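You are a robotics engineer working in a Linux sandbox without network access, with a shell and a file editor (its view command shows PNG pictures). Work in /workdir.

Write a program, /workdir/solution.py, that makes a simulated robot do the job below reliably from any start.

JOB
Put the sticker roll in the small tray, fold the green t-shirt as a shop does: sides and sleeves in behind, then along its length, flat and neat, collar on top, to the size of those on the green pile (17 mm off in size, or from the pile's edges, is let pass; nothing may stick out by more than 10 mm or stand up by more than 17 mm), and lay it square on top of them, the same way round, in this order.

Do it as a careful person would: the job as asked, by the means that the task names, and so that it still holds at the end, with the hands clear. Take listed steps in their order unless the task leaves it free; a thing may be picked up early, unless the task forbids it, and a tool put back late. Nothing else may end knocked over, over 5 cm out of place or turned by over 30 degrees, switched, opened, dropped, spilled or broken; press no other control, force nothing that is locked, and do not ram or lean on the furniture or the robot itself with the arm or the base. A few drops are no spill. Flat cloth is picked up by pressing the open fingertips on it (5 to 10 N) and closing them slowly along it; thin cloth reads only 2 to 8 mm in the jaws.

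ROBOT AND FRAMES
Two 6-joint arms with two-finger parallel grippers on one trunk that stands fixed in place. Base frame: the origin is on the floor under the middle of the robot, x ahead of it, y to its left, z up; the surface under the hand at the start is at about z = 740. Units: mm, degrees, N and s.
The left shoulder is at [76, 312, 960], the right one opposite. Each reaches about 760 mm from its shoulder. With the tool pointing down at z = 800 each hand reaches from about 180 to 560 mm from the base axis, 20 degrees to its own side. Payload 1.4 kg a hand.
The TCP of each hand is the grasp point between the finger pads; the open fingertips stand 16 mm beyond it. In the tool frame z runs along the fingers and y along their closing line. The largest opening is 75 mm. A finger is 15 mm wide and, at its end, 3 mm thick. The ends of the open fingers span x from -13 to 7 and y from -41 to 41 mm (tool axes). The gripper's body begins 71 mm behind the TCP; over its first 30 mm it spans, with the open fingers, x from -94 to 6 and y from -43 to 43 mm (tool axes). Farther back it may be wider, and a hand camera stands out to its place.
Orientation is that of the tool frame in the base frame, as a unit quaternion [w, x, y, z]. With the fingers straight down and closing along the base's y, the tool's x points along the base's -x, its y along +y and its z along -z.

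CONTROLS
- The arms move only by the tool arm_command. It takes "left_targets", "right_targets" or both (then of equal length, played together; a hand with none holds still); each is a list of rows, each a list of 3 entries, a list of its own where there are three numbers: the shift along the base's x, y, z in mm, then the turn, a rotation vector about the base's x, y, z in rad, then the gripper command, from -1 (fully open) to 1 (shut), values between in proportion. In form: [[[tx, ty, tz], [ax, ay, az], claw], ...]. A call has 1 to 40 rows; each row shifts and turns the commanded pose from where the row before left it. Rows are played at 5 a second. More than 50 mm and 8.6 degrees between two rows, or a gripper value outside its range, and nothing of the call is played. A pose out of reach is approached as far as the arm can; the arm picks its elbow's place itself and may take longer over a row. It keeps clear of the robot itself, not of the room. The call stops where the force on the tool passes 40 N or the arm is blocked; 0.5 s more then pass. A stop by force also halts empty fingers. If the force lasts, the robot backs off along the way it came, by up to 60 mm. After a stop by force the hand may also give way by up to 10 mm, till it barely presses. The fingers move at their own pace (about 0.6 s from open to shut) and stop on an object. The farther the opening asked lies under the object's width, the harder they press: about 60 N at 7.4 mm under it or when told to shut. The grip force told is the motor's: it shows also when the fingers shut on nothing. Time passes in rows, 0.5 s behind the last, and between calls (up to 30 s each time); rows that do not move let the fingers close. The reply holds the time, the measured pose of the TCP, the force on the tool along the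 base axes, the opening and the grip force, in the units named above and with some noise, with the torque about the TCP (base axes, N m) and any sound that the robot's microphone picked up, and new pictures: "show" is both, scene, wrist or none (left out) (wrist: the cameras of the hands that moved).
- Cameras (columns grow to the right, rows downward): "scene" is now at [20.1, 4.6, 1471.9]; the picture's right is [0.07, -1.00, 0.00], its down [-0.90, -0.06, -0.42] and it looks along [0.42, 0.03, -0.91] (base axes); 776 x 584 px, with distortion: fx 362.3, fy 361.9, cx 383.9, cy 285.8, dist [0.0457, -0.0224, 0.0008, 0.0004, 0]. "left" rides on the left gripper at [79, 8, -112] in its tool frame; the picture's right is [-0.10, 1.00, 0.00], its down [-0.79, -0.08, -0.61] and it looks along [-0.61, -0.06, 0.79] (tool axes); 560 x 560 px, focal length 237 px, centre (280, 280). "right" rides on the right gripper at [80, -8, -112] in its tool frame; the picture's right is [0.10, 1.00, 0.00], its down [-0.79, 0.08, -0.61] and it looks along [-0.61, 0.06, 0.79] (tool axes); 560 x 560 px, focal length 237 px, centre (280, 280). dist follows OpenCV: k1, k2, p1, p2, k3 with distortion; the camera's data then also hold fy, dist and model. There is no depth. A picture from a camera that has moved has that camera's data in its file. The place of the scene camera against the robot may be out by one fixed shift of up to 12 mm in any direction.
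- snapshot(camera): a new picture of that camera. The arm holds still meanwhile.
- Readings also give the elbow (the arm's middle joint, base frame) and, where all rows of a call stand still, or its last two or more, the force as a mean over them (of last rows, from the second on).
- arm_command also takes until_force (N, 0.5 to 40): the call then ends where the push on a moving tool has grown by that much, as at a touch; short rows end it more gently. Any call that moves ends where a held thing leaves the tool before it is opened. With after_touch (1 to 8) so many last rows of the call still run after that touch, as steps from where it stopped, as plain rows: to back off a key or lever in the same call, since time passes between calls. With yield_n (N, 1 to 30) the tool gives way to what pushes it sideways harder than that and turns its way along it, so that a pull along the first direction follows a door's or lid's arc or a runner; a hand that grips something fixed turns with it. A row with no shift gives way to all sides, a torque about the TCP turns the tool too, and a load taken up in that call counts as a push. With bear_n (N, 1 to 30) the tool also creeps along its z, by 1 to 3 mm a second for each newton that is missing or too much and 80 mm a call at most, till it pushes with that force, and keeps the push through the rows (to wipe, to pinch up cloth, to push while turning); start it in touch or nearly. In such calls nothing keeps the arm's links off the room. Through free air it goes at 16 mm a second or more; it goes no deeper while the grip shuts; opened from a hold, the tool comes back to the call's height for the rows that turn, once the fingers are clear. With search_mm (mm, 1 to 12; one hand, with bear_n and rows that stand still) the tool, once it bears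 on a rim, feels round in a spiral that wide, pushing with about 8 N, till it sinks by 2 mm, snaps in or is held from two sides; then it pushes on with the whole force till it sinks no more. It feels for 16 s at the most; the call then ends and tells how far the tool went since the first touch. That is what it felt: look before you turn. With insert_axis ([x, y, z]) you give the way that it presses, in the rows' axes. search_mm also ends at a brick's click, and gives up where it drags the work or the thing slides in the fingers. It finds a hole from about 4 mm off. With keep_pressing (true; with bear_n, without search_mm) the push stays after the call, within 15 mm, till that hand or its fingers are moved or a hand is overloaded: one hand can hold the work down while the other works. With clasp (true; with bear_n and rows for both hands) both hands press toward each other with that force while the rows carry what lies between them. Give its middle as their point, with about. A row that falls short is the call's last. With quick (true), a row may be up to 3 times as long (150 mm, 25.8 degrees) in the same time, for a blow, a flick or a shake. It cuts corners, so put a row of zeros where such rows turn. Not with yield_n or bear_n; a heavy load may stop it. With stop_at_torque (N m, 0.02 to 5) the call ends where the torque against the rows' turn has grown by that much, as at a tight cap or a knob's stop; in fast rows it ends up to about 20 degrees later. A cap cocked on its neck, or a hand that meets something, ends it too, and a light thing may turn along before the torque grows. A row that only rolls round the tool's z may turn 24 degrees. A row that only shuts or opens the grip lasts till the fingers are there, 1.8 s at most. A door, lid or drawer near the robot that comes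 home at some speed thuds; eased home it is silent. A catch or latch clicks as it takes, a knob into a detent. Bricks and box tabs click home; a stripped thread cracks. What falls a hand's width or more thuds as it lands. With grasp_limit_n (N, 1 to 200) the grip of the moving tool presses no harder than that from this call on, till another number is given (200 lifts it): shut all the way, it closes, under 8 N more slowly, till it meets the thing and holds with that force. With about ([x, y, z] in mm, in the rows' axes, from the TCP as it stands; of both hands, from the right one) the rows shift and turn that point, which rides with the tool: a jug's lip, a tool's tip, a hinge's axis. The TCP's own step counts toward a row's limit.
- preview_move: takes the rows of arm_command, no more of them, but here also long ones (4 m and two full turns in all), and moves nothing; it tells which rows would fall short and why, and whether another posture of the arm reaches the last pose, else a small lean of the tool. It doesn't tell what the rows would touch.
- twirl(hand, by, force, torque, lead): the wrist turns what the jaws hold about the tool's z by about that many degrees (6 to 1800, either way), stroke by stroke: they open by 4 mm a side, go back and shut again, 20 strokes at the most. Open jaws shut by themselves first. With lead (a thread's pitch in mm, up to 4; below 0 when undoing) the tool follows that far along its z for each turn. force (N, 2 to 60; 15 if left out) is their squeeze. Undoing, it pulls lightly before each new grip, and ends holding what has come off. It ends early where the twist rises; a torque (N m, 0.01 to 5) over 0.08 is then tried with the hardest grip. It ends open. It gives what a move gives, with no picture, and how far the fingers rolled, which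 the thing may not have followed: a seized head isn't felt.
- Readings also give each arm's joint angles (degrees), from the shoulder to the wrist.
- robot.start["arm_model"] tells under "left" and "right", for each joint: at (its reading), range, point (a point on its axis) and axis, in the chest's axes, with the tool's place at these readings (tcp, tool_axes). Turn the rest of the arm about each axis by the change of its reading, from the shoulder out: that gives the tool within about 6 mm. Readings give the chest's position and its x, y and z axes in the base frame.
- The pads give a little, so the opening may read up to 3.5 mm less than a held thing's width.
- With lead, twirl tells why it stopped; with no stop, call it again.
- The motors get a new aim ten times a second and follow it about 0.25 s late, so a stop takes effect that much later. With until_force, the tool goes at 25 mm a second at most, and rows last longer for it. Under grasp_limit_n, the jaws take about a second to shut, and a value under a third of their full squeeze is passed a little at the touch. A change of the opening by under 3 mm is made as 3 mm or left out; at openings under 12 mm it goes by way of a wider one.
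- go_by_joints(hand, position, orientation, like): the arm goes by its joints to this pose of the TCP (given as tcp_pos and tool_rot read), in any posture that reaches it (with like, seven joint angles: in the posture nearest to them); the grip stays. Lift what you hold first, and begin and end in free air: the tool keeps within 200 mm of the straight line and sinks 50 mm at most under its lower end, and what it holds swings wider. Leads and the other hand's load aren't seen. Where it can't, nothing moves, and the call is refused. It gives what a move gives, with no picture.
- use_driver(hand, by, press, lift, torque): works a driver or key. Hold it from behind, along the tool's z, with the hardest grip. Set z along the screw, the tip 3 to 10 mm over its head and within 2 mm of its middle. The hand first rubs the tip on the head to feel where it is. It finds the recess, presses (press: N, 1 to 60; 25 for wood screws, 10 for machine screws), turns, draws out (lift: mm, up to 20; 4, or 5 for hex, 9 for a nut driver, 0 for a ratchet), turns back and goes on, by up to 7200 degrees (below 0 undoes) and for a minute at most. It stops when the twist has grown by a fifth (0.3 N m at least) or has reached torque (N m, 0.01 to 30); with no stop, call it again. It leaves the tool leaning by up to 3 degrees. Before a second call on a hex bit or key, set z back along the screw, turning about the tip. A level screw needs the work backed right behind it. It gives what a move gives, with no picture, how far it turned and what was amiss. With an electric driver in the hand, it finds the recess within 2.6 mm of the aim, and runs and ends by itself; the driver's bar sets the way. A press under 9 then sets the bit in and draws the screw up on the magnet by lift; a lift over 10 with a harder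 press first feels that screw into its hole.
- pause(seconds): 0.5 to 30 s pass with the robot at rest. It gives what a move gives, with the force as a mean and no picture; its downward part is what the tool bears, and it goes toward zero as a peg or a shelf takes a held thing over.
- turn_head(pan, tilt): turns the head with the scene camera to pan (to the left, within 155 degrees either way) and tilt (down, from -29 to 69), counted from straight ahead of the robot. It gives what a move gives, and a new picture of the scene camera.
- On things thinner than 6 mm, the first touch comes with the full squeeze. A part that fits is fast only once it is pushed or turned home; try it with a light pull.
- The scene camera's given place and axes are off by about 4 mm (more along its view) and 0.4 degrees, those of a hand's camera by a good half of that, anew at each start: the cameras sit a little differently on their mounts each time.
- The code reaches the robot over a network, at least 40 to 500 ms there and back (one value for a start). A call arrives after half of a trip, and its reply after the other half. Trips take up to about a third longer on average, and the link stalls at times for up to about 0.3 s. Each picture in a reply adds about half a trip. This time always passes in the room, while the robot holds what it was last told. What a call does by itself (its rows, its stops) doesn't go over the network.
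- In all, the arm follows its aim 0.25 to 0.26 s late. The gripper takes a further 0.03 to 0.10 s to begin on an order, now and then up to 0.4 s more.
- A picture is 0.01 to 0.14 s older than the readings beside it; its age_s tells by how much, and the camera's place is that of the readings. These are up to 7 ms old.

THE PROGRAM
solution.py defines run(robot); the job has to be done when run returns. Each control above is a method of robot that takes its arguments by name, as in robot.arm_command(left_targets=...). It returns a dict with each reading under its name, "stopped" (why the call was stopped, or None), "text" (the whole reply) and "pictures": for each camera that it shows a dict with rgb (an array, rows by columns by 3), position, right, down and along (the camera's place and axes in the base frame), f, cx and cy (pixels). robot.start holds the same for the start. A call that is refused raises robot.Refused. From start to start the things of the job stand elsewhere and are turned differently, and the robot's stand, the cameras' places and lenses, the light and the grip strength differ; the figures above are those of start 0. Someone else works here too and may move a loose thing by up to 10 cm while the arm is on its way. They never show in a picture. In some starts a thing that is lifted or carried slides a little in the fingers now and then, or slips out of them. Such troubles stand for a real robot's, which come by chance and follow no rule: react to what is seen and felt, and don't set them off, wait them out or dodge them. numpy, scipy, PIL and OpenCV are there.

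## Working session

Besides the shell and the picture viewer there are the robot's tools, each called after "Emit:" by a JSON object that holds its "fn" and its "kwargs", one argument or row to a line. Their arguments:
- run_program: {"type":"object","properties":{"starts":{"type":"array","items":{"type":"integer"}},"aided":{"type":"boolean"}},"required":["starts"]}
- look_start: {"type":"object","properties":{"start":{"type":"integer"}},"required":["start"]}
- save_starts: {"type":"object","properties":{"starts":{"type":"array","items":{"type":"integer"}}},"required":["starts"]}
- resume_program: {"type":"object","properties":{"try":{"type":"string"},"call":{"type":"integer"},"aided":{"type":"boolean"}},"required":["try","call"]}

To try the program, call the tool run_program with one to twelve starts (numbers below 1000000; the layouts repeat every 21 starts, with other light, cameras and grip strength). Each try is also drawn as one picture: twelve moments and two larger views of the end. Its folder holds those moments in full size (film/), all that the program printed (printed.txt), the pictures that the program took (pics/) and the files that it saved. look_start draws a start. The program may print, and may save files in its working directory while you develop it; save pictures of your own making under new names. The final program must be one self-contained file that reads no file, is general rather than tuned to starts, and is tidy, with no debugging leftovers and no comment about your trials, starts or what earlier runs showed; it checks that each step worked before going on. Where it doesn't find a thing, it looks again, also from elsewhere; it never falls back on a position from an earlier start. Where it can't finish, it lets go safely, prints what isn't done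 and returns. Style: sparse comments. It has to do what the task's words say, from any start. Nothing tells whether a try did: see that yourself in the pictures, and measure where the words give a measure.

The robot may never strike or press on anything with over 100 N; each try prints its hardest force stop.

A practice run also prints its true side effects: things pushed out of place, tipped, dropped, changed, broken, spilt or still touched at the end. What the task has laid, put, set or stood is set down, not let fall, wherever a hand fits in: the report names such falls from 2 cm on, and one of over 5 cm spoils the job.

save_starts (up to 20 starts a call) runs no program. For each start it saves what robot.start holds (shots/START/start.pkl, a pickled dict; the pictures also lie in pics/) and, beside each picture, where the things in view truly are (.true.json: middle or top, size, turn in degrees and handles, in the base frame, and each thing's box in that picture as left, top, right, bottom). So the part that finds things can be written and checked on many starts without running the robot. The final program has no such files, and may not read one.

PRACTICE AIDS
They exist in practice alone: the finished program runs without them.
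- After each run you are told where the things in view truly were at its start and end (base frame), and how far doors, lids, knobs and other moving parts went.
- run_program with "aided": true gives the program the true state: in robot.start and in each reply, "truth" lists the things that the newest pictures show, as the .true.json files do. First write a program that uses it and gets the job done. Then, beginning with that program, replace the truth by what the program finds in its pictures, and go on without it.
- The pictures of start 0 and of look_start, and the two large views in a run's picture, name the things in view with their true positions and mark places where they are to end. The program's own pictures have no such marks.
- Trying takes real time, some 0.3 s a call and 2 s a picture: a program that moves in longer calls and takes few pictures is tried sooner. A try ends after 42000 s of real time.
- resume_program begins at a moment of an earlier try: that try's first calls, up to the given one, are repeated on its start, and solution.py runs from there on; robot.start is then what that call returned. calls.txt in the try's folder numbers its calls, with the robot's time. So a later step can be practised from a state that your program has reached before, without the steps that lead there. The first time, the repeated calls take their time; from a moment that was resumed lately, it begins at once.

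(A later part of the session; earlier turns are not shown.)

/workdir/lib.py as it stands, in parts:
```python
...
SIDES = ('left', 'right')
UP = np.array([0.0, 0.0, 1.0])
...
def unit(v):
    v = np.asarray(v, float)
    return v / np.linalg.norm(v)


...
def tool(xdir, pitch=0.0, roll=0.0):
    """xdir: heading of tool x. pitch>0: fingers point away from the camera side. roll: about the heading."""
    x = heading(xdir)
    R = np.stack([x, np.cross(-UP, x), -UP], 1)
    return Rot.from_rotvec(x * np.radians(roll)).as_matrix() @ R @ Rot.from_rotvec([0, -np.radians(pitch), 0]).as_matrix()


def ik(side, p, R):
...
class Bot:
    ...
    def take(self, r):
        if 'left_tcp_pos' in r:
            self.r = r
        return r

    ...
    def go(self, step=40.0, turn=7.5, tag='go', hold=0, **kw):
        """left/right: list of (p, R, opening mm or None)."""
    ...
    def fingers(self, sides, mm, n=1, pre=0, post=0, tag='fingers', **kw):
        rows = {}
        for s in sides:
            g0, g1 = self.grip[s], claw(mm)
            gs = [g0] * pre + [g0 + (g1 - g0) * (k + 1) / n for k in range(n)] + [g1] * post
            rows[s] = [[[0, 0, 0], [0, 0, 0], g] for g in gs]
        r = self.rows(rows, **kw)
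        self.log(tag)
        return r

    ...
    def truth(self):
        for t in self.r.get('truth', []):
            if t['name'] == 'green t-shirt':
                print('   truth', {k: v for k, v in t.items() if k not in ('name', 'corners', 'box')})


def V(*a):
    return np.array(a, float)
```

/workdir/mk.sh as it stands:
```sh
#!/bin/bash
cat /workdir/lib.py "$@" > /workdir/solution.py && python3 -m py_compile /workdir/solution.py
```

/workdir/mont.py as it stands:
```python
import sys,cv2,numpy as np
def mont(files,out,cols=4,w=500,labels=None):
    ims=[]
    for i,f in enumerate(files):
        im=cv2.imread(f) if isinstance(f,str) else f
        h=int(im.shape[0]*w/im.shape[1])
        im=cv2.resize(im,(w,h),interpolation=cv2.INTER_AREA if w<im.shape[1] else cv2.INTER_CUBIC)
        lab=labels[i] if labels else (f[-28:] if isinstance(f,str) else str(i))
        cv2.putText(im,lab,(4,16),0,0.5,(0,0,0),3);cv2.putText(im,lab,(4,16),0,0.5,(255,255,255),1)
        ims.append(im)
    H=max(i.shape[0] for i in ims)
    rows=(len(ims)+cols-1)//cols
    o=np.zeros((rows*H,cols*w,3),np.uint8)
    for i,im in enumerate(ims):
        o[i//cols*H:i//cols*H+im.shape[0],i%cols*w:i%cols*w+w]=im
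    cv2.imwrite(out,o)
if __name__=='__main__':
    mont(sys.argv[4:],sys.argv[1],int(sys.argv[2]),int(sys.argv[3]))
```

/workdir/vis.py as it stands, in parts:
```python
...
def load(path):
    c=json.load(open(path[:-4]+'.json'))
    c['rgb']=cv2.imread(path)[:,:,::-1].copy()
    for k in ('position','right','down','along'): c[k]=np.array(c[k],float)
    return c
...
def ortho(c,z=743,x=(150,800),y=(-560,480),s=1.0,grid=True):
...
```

View /workdir/pics/m.png

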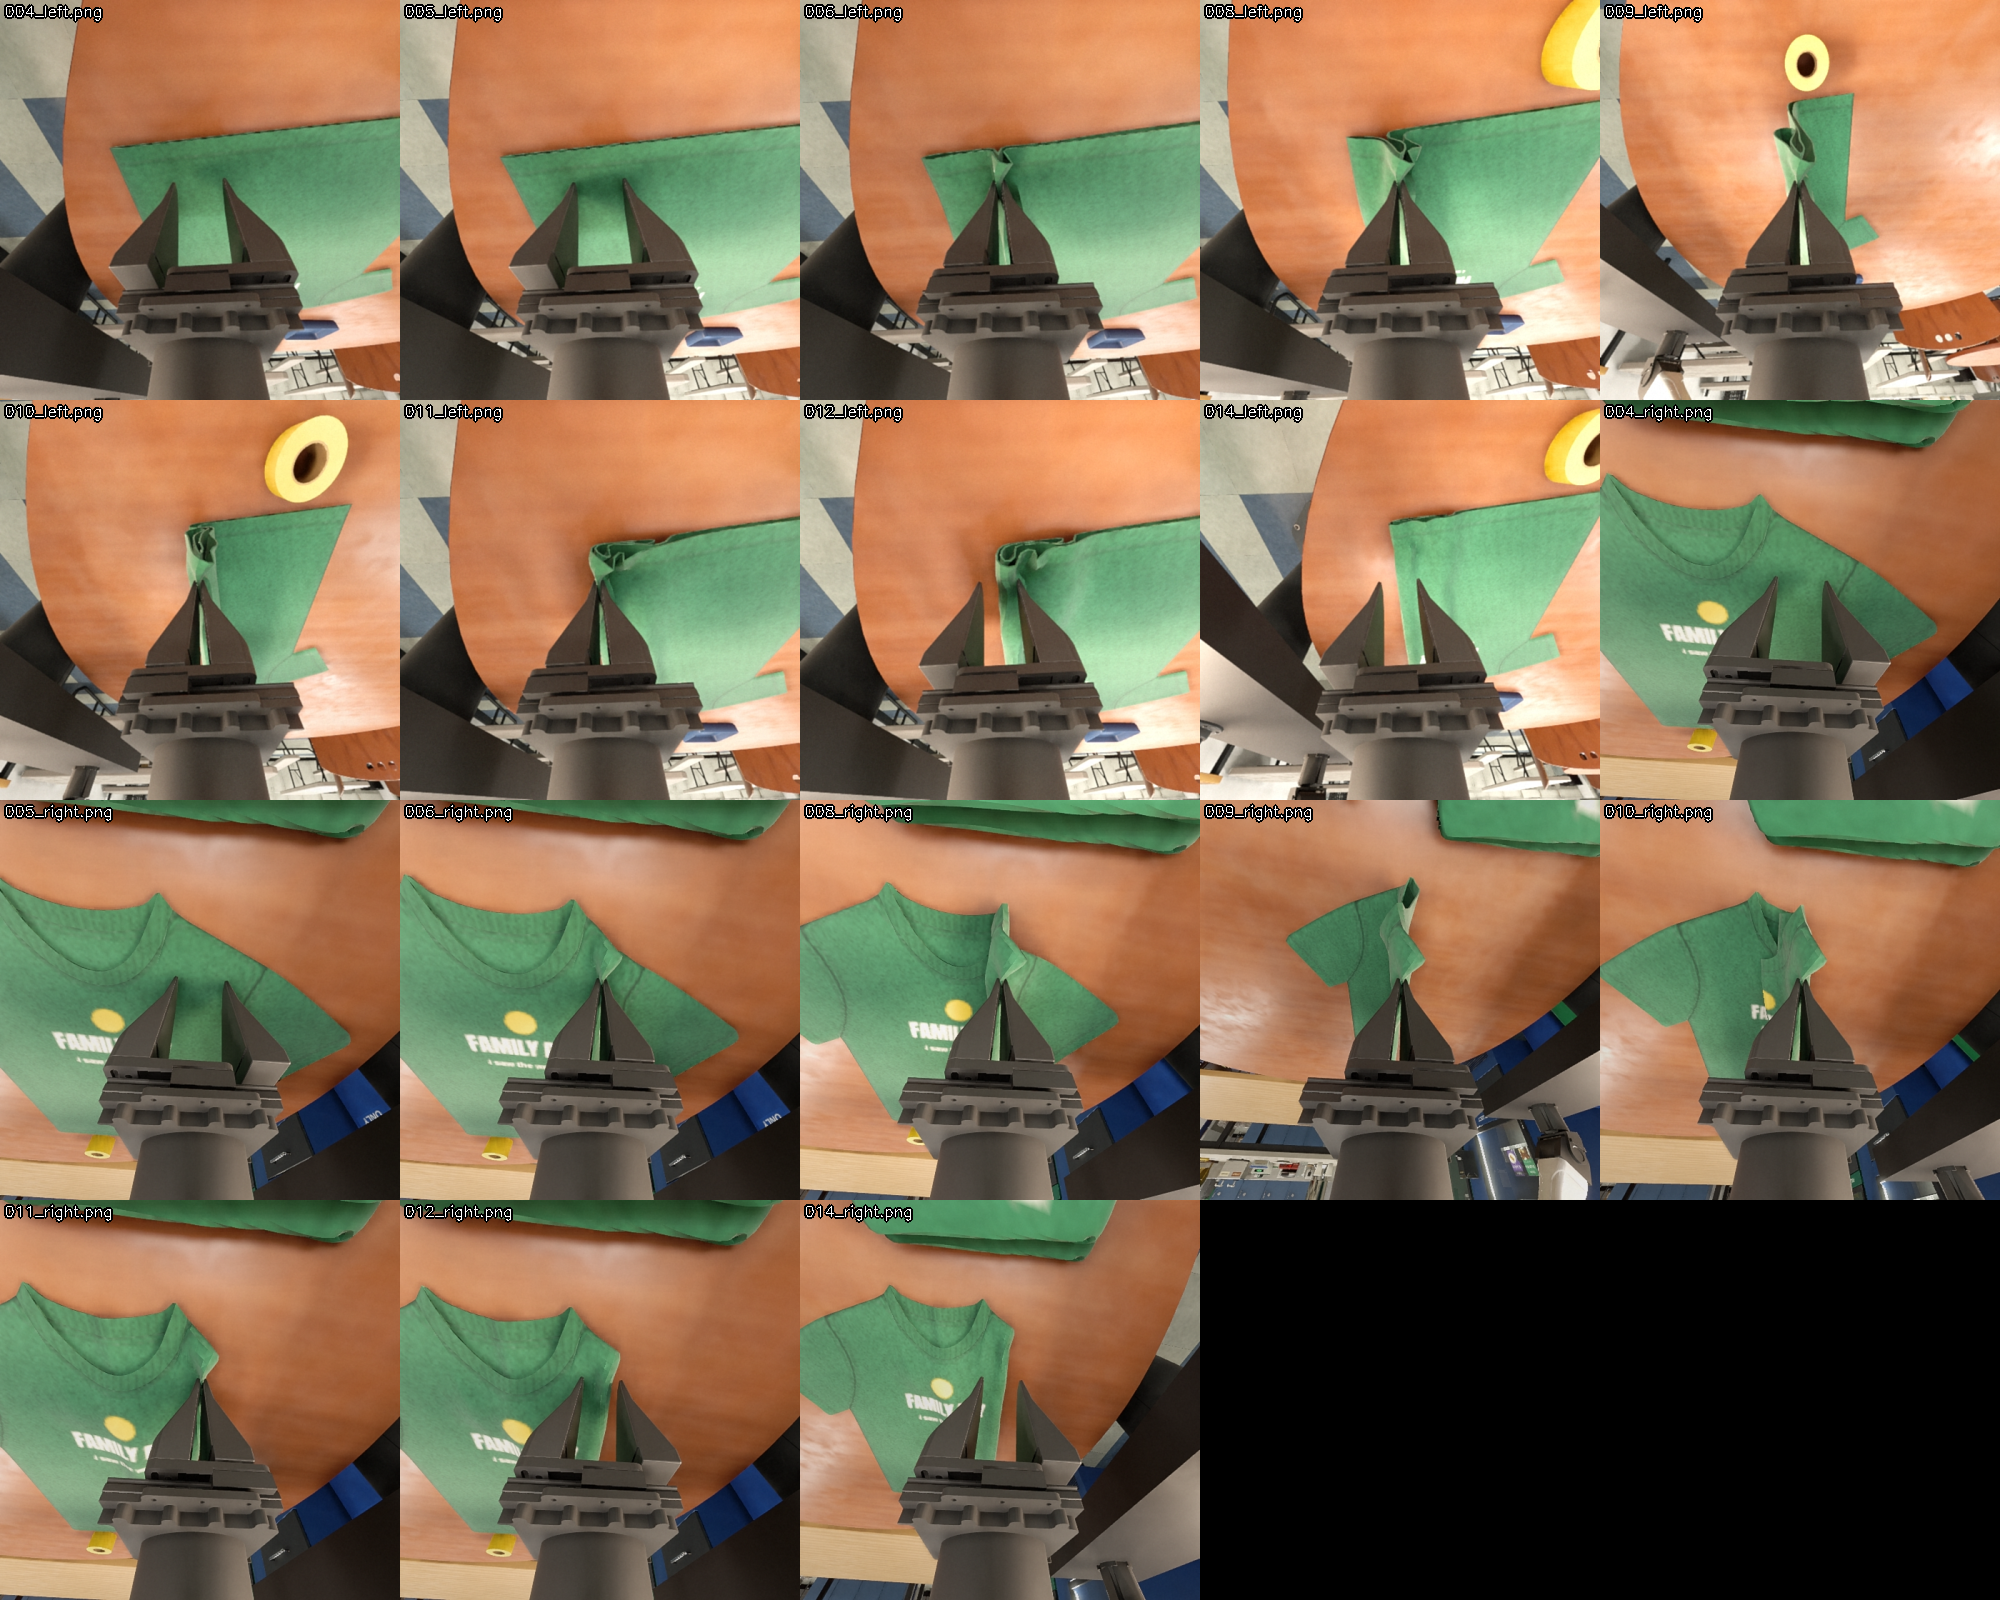

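View /workdir/pics/s.png

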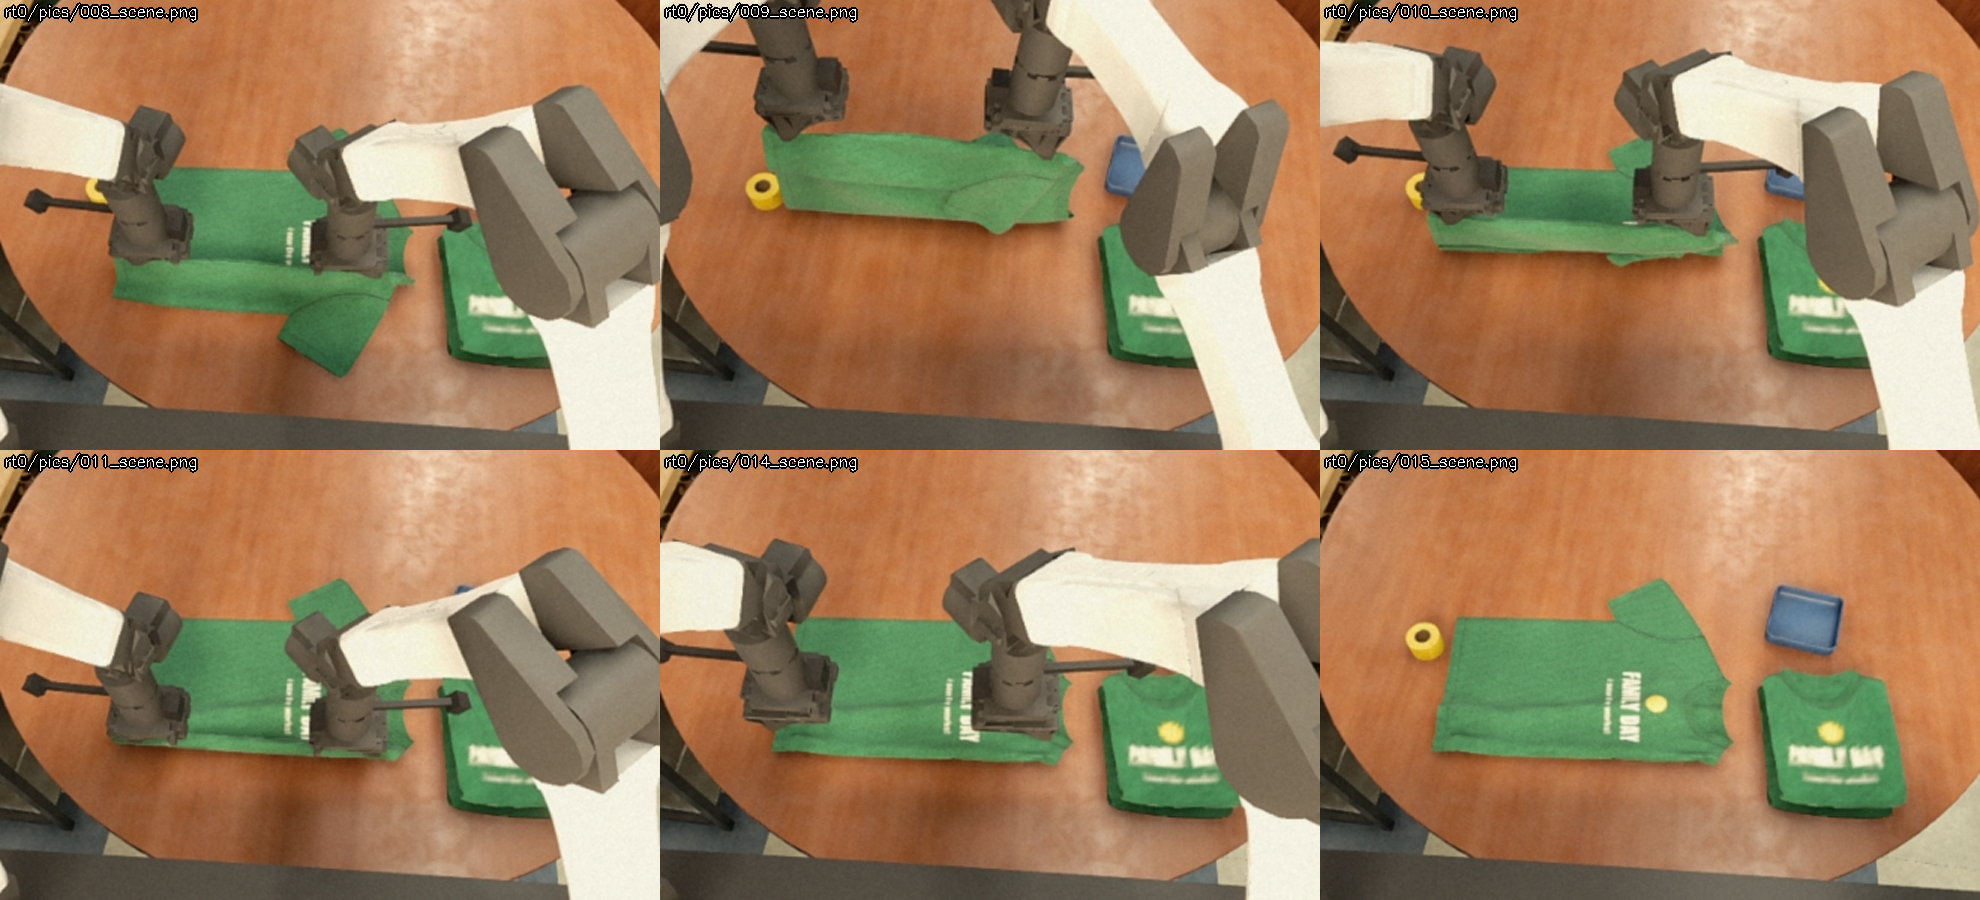

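```bash
cd /workdir; cat runs/004_start0/calls.txt; python3 - <<'E'
from vis import *
c=load('/workdir/runs/004_start0/pics/015_scene.png')
cv2.imwrite('/workdir/pics/o.png',ortho(c,x=(250,750),y=(-420,400),s=1.4))
from lib import *
def sh(s,p,R):
    q,D=ik(s,V(*p),R); return '%s D%.0f'%(q.round(0).tolist(),D)
for pit in (0,10,20,30):
    print(pit,'R',sh('right',(530,-100,756),tool(-90,pit)),sh('right',(440,-100,920),tool(-90,pit)))
    print(pit,'L',sh('left',(525,250,756),tool(90,pit)),sh('left',(440,250,920),tool(90,pit)))
for pit in (0,10,20,30):
    print(pit,'Rc',sh('right',(440,60,756),tool(180,pit)),'|',sh('right',(440,60,990),tool(180,pit)))
for pit,ro in ((0,0),(0,30),(0,45),(0,60),(0,-30),(0,-45),(0,-60)):
    print(ro,'Rp',sh('right',(510,-293,1020),tool(270,pit,ro)),'|',sh('right',(290,-293,800),tool(270,pit,ro)))
E
```

```text
1 3.4 s arm_command
2 5.0 s arm_command
3 6.1 s arm_command
4 9.4 s arm_command
5 18.2 s arm_command
6 20.2 s arm_command
7 23.6 s arm_command
8 26.6 s arm_command
9 29.6 s arm_command
10 37.2 s arm_command
11 39.4 s arm_command
12 43.4 s arm_command
0 R [27.0, 78.0, 30.0, 72.0, 0.0, -63.0] D511 [33.0, 43.0, 59.0, 78.0, 0.0, -57.0] D476
0 L [-11.0, 58.0, 70.0, 52.0, 0.0, 79.0] D456 [-14.0, 27.0, 84.0, 68.0, 0.0, 76.0] D422
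10 R [25.0, 68.0, 48.0, 59.0, 9.0, -65.0] D493 [29.0, 37.0, 69.0, 70.0, 9.0, -60.0] D458
10 L [-8.0, 56.0, 73.0, 50.0, -10.0, 82.0] D450 [-10.0, 25.0, 86.0, 67.0, -10.0, 80.0] D417
20 R [21.0, 63.0, 59.0, 51.0, 19.0, -67.0] D477 [26.0, 32.0, 76.0, 63.0, 18.0, -63.0] D441
20 L [-4.0, 55.0, 74.0, 49.0, -20.0, 85.0] D446 [-5.0, 24.0, 87.0, 66.0, -20.0, 84.0] D414
30 R [18.0, 60.0, 66.0, 43.0, 28.0, -69.0] D463 [22.0, 28.0, 83.0, 56.0, 28.0, -65.0] D424
30 L [-1.0, 56.0, 74.0, 50.0, -30.0, 89.0] D446 [-1.0, 25.0, 88.0, 67.0, -30.0, 89.0] D411
0 Rc [40.0, 86.0, 14.0, 80.0, 0.0, 40.0] D537 | [40.0, 63.0, 14.0, 103.0, 0.0, 40.0] D600
10 Rc [42.0, 74.0, 36.0, 62.0, -7.0, 42.0] D506 | [42.0, 61.0, 14.0, 97.0, -7.0, 42.0] D574
20 Rc [45.0, 63.0, 60.0, 43.0, -14.0, 43.0] D475 | [45.0, 60.0, 14.0, 92.0, -14.0, 43.0] D547
30 Rc [47.0, 56.0, 74.0, 28.0, -21.0, 43.0] D446 | [47.0, 59.0, 14.0, 86.0, -21.0, 43.0] D518
0 Rp [6.0, 55.0, 14.0, 111.0, 0.0, -84.0] D527 | [13.0, 9.0, 141.0, 30.0, 0.0, -77.0] D230
30 Rp [8.0, 14.0, 88.0, 49.0, -4.0, -83.0] D413 | [19.0, -8.0, 169.0, -10.0, -9.0, -73.0] D111
45 Rp [9.0, 3.0, 108.0, 24.0, -6.0, -84.0] D350 | [24.0, 5.0, 182.0, -49.0, -17.0, -72.0] D55
60 Rp [9.0, -3.0, 126.0, -3.0, -8.0, -85.0] D290 | [31.0, 84.0, 185.0, -145.0, -26.0, -73.0] D40
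-30 Rp [5.0, 64.0, 14.0, 132.0, 3.0, -85.0] D614 | [9.0, 34.0, 112.0, 63.0, 5.0, -82.0] D337
-45 Rp [5.0, 69.0, 14.0, 142.0, 4.0, -86.0] D645 | [8.0, 48.0, 98.0, 79.0, 6.0, -84.0] D383
-60 Rp [5.0, 74.0, 14.0, 152.0, 4.0, -88.0] D665 | [8.0, 61.0, 84.0, 95.0, 7.0, -86.0] D423
```

View /workdir/pics/o.png

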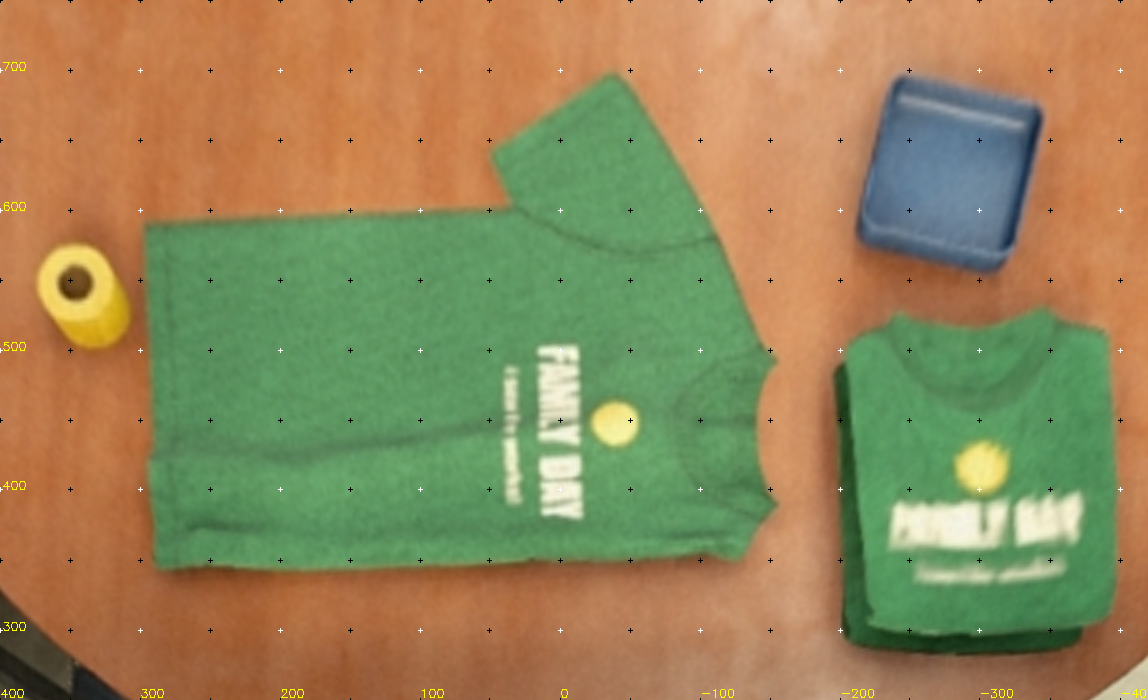

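```bash
cd /workdir; python3 - <<'E'
s=open('lib.py').read()
s=s.replace("rows[s] = [[[0, 0, 0], [0, 0, 0], g] for g in gs]","rows[s] = [[[0, 0, 0.2 * (-1) ** k], [0, 0, 0], g] for k, g in enumerate(gs)]")
open('lib.py','w').write(s)
E
cat > e2.py <<'E'

def run(robot):
    b = Bot(robot)
    RL, RR = tool(92, 0), tool(-88, 15)
    pl, pr = V(515, 256, 756), V(528, -98, 756)
    b.go(left=(pl + 100 * UP, RL, 30), right=(pr + 100 * UP, RR, 30))
    b.go(left=(pl + 20 * UP, RL), right=(pr + 20 * UP, RR), step=25)
    b.go(left=(pl + 15 * UP, RL), right=(pr + 15 * UP, RR))
    r = b.fingers(SIDES, 30, pre=4, bear_n=6, tag='bear', show='wrist')
    r = b.fingers(SIDES, 0, n=5, pre=0, post=2, bear_n=6, tag='pinch', show='wrist')
    b.go(left=(pl + V(-50, 0, 110), RL), right=(pr + V(-50, 0, 110), RR), step=20, show='both')
    b.truth()
    b.go(left=[(pl + V(-110, 0, 165), RL), (pl + V(-170, 0, 175), RL)], right=[(pr + V(-110, 0, 165), RR), (pr + V(-170, 0, 175), RR)], step=20, show='both')
    b.truth()
    b.go(left=(pl + V(-70, 0, 80), RL), right=(pr + V(-70, 0, 80), RR), step=20, show='both')
    b.truth()
    b.go(left=(pl + V(5, 0, 8), RL), right=(pr + V(5, 0, 8), RR), step=20, show='both')
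    b.truth()
    b.fingers(SIDES, 30, n=1, post=1, show='wrist')
    b.go(left=(pl + V(0, 0, 100), RL), right=(pr + V(0, 0, 100), RR), step=25, show='both')
    b.go(left=(V(260, 480, 950), tool(180)), right=(V(260, -480, 950), tool(180)), show='scene')
    b.truth()
E
./mk.sh e2.py
```

```text
(no output)
```

Emit:
{"fn": "resume_program", "kwargs": {
  "try": "004_start0",
  "call": 12,
  "aided": true
}}

```text
start 0: the program ran to its end; ended at 76 s after 12 calls; force stops 0; side effects: none; picture: runs/005_start0/film.png
truly, at the start (base frame, mm): sticker roll middle [529.0, 326.0, 754.0], turned 89.0 degrees; green t-shirt middle [449.0, 51.0, 742.0], its own corners (two of the hem, then the upper outer ends) [[615.0, 283.0, 742.0], [282.0, 283.0, 742.0], [196.0, -63.0, 743.0], [701.0, -63.0, 743.0]], the middle of its top edge [448.0, -151.0, 742.0], 100% lying open; folded green t-shirt middle [395.0, -293.0, 771.0], turned -88.0 degrees; folded green t-shirt middle [396.0, -287.0, 750.0], turned -91.0 degrees; small tray middle [611.0, -279.0, 751.0], turned 167.0 degrees
truly, at the end (base frame, mm): sticker roll middle [529.0, 326.0, 754.0], turned 89.0 degrees; prize dish top [611.0, -279.0, 744.0], turned 167.0 degrees; green t-shirt middle [433.0, 8.0, 752.0], its own corners (two of the hem, then the upper outer ends) [[587.0, 97.0, 750.0], [428.0, 238.0, 742.0], [497.0, -52.0, 741.0], [406.0, -105.0, 745.0]], the middle of its top edge [463.0, -154.0, 742.0], 47% lying open; folded green t-shirt middle [395.0, -293.0, 771.0], turned -88.0 degrees; folded green t-shirt middle [396.0, -287.0, 750.0], turned -91.0 degrees
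go         t47 w301 L [515.2, 259.6, 861.2] F[-3.7, 1.0, -0.7] w29.6 R [530.9, -99.9, 861.4] F[-7.7, -2.4, -2.1] w30.4 
go         t49 w302 L [518.2, 254.6, 781.2] F[-1.9, 0.5, 0.7] w29.6 R [532.5, -96.0, 784.1] F[1.1, 0.2, 0.8] w30.4 
go         t50 w305 L [514.0, 255.9, 769.1] F[1.0, -0.1, 0.2] w29.6 R [527.1, -98.4, 766.6] F[1.8, 0.6, 1.2] w30.4 
bear       t52 w316 L [514.9, 255.2, 758.6] F[-2.5, 1.0, 3.8] w29.6 R [527.1, -96.5, 759.1] F[-1.9, -1.2, 3.1] w30.4 
pinch      t56 w351 L [515.2, 256.2, 757.6] F[-1.4, -0.3, 6.3] w0.0 R [529.0, -93.8, 758.3] F[-4.0, -2.8, 6.4] w2.7 
go         t58 w373 L [462.8, 257.7, 842.2] F[4.4, -1.2, -0.4] w0.0 R [475.4, -96.3, 834.2] F[4.7, 2.6, -0.6] w2.7 
   truth {'centre': [449.0, 44.0, 754.0], 'top_z': 828.0, 'own_corners': [[600.0, 252.0, 752.0], [413.0, 276.0, 741.0], [484.0, -52.0, 742.0], [575.0, -109.0, 741.0]], 'lies_open': 0.62, 'neck': [442.0, -150.0, 758.0]}
go         t62 w400 L [347.0, 253.0, 933.3] F[2.3, -0.1, 1.3] w0.0 R [355.6, -96.9, 934.3] F[4.2, 2.5, 0.5] w2.7 
   truth {'centre': [391.0, 10.0, 784.0], 'top_z': 929.0, 'own_corners': [[582.0, 93.0, 752.0], [432.0, 239.0, 742.0], [486.0, -52.0, 742.0], [376.0, -105.0, 773.0]], 'lies_open': 0.43, 'neck': [367.0, -152.0, 846.0]}
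go         t65 w425 L [435.3, 255.6, 838.9] F[-2.8, -0.4, 0.8] w0.0 R [451.7, -97.8, 842.5] F[-3.3, -1.1, -0.9] w2.7 
   truth {'centre': [406.0, 11.0, 759.0], 'top_z': 838.0, 'own_corners': [[583.0, 93.0, 752.0], [432.0, 239.0, 742.0], [487.0, -53.0, 741.0], [381.0, -100.0, 745.0]], 'lies_open': 0.45, 'neck': [428.0, -145.0, 760.0]}
go         t67 w447 L [524.8, 254.5, 765.9] F[-2.9, 0.0, 0.8] w0.0 R [537.0, -95.7, 766.7] F[-7.6, -2.3, 1.1] w2.7 
   truth {'centre': [436.0, 8.0, 753.0], 'top_z': 792.0, 'own_corners': [[587.0, 97.0, 750.0], [428.0, 238.0, 742.0], [497.0, -52.0, 741.0], [409.0, -105.0, 745.0]], 'lies_open': 0.46, 'neck': [470.0, -152.0, 742.0]}
fingers    t69 w464 L [525.0, 254.6, 766.0] F[-1.4, 0.1, 0.0] w30.0 R [538.2, -95.1, 765.9] F[-5.1, -1.2, 0.6] w29.6 
go         t71 w479 L [513.4, 257.2, 846.7] F[-3.9, 0.9, -0.7] w30.0 R [524.5, -101.5, 839.1] F[0.1, -0.1, -1.8] w29.6 
go         t75 w482 L [262.1, 481.4, 949.9] F[1.1, 1.4, -1.3] w30.0 R [263.4, -476.7, 956.6] F[-1.9, 1.0, -2.2] w29.6 
   truth {'centre': [433.0, 8.0, 752.0], 'top_z': 790.0, 'own_corners': [[587.0, 97.0, 750.0], [428.0, 238.0, 742.0], [497.0, -52.0, 741.0], [406.0, -105.0, 745.0]], 'lies_open': 0.47, 'neck': [463.0, -154.0, 742.0]}
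```

```bash
cd /workdir; cat runs/005_start0/calls.txt | tail -n 13 | tr '\n' ';'; cd runs/005_start0/pics; ls | grep png | tr '\n' ' '; python3 /workdir/mont.py /workdir/pics/m.png 4 400 $(ls *left.png | tail -n 8 | head -4) $(ls *right.png | tail -n 8|head -4)
```

```text
12 43.4 s arm_command;13 47.1 s arm_command;14 48.8 s arm_command;15 50.0 s arm_command;16 51.9 s arm_command;17 55.8 s arm_command;18 58.1 s arm_command;19 61.5 s arm_command;20 64.6 s arm_command;21 67.2 s arm_command;22 69.3 s arm_command;23 71.4 s arm_command;24 75.4 s arm_command;018_scene.png 023_left.png 023_right.png 024_left.png 024_right.png 026_left.png 026_right.png 026_scene.png 027_left.png 027_right.png 027_scene.png 028_left.png 028_right.png 028_scene.png 029_left.png 029_right.png 029_scene.png 030_left.png 030_right.png 031_left.png 031_right.png 031_scene.png 032_scene.png 
```

View /workdir/pics/m.png

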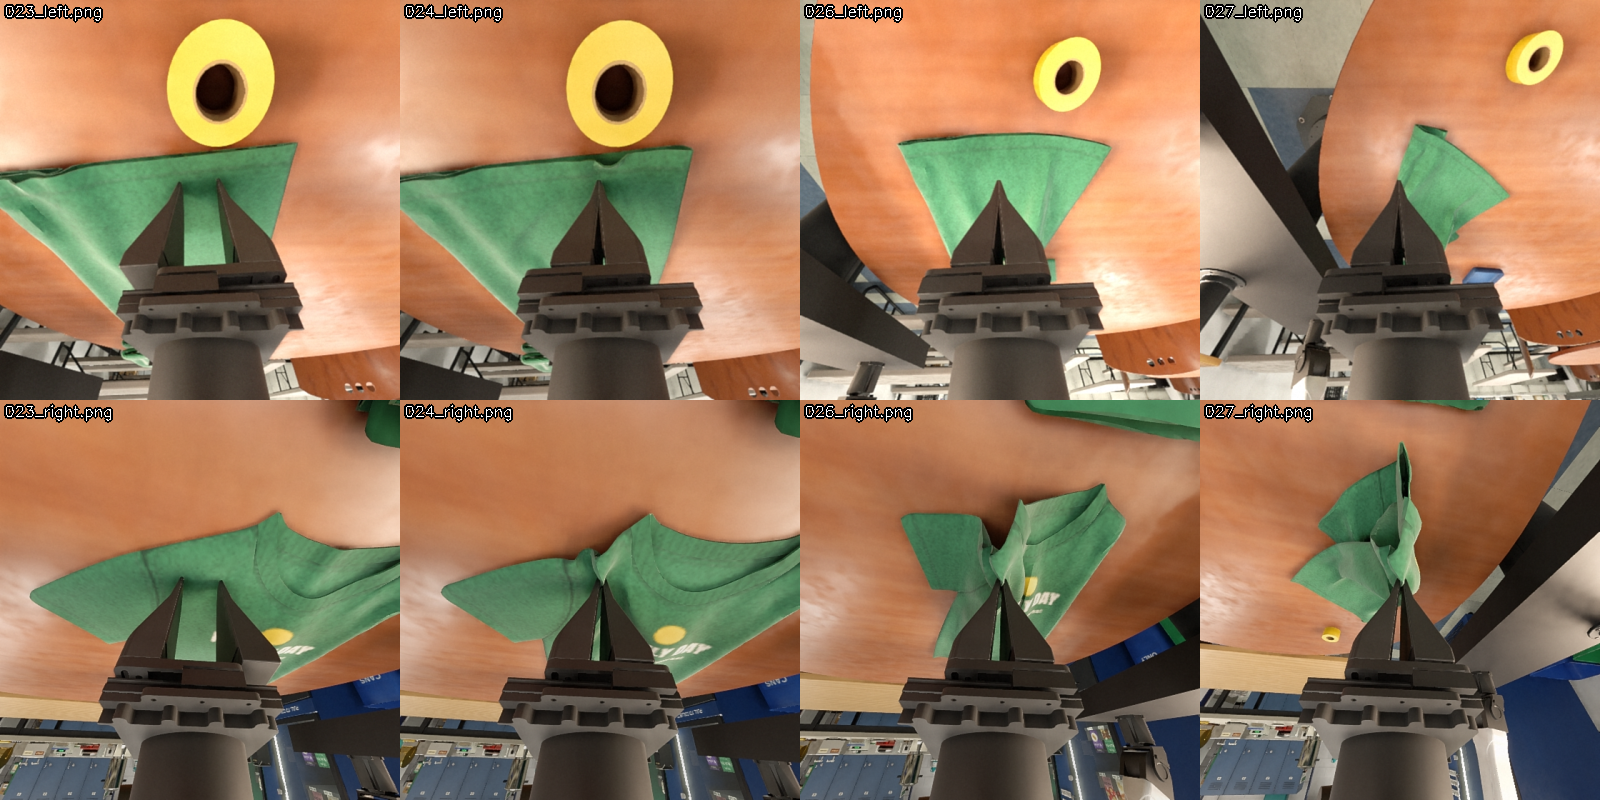

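```bash
cd /workdir; cat > e3.py <<'E'
import pickle

def run(robot):
    b = Bot(robot)
    log = []
    def rec(tag):
        log.append((tag, {k: v for k, v in b.r.items() if k != 'pictures'}, {c: {k: v for k, v in p.items()} for c, p in b.r['pictures'].items()}))
    b.go(left=(V(240, 500, 960), tool(190), 50), right=(V(240, -500, 960), tool(170), 50))
    b.take(robot.turn_head(pan=0, tilt=60))
    rec('map')
    sh = [t for t in b.r['truth'] if t['name'] == 'green t-shirt'][0]
    oc = np.array(sh['own_corners']); hem = (oc[0] + oc[1]) / 2; u = unit(np.array(sh['neck']) - hem); u[2] = 0
    v = np.cross(UP, u); h = np.degrees(np.arctan2(u[1], u[0]))
    P = lambda s, t, z: V(*(hem + u * s + v * t)[:2], z)
    for t, z, pl, pr, ro in [(-90, 880, 0, 0, 0), (-90, 810, 0, 0, 0), (-90, 880, 0, 0, 0), (0, 850, 0, 15, 0), (90, 850, 10, 25, 0), (90, 810, 10, 25, 0), (0, 850, 0, 15, 0), (-90, 850, 20, 20, 0), (-90, 850, -15, -15, 0), (0, 900, 10, 10, 30), (-90, 880, 0, 0, 0)]:
        b.go(left=(P(35, t, z), tool(h + 180, pl, -ro)), right=(P(390, t, z), tool(h, pr, ro)), hold=2, show='both')
        rec('pose')
    b.go(left=(V(240, 500, 960), tool(190), 50), right=(P(220, 0, 900), tool(190, 25)), hold=2, show='both'); rec('pose')
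    b.go(right=(P(220, 0, 820), tool(190, 25)), hold=2, show='both'); rec('pose')
    b.go(right=(P(300, 0, 900), tool(150, 25)), hold=2, show='both'); rec('pose')
    for l in log:
        for p in l[2].values():
            p['rgb'] = cv2.imencode('.png', p['rgb'])[1]
    pickle.dump(log, open('log.pkl', 'wb'))
E
./mk.sh e3.py
```

```text
(no output)
```

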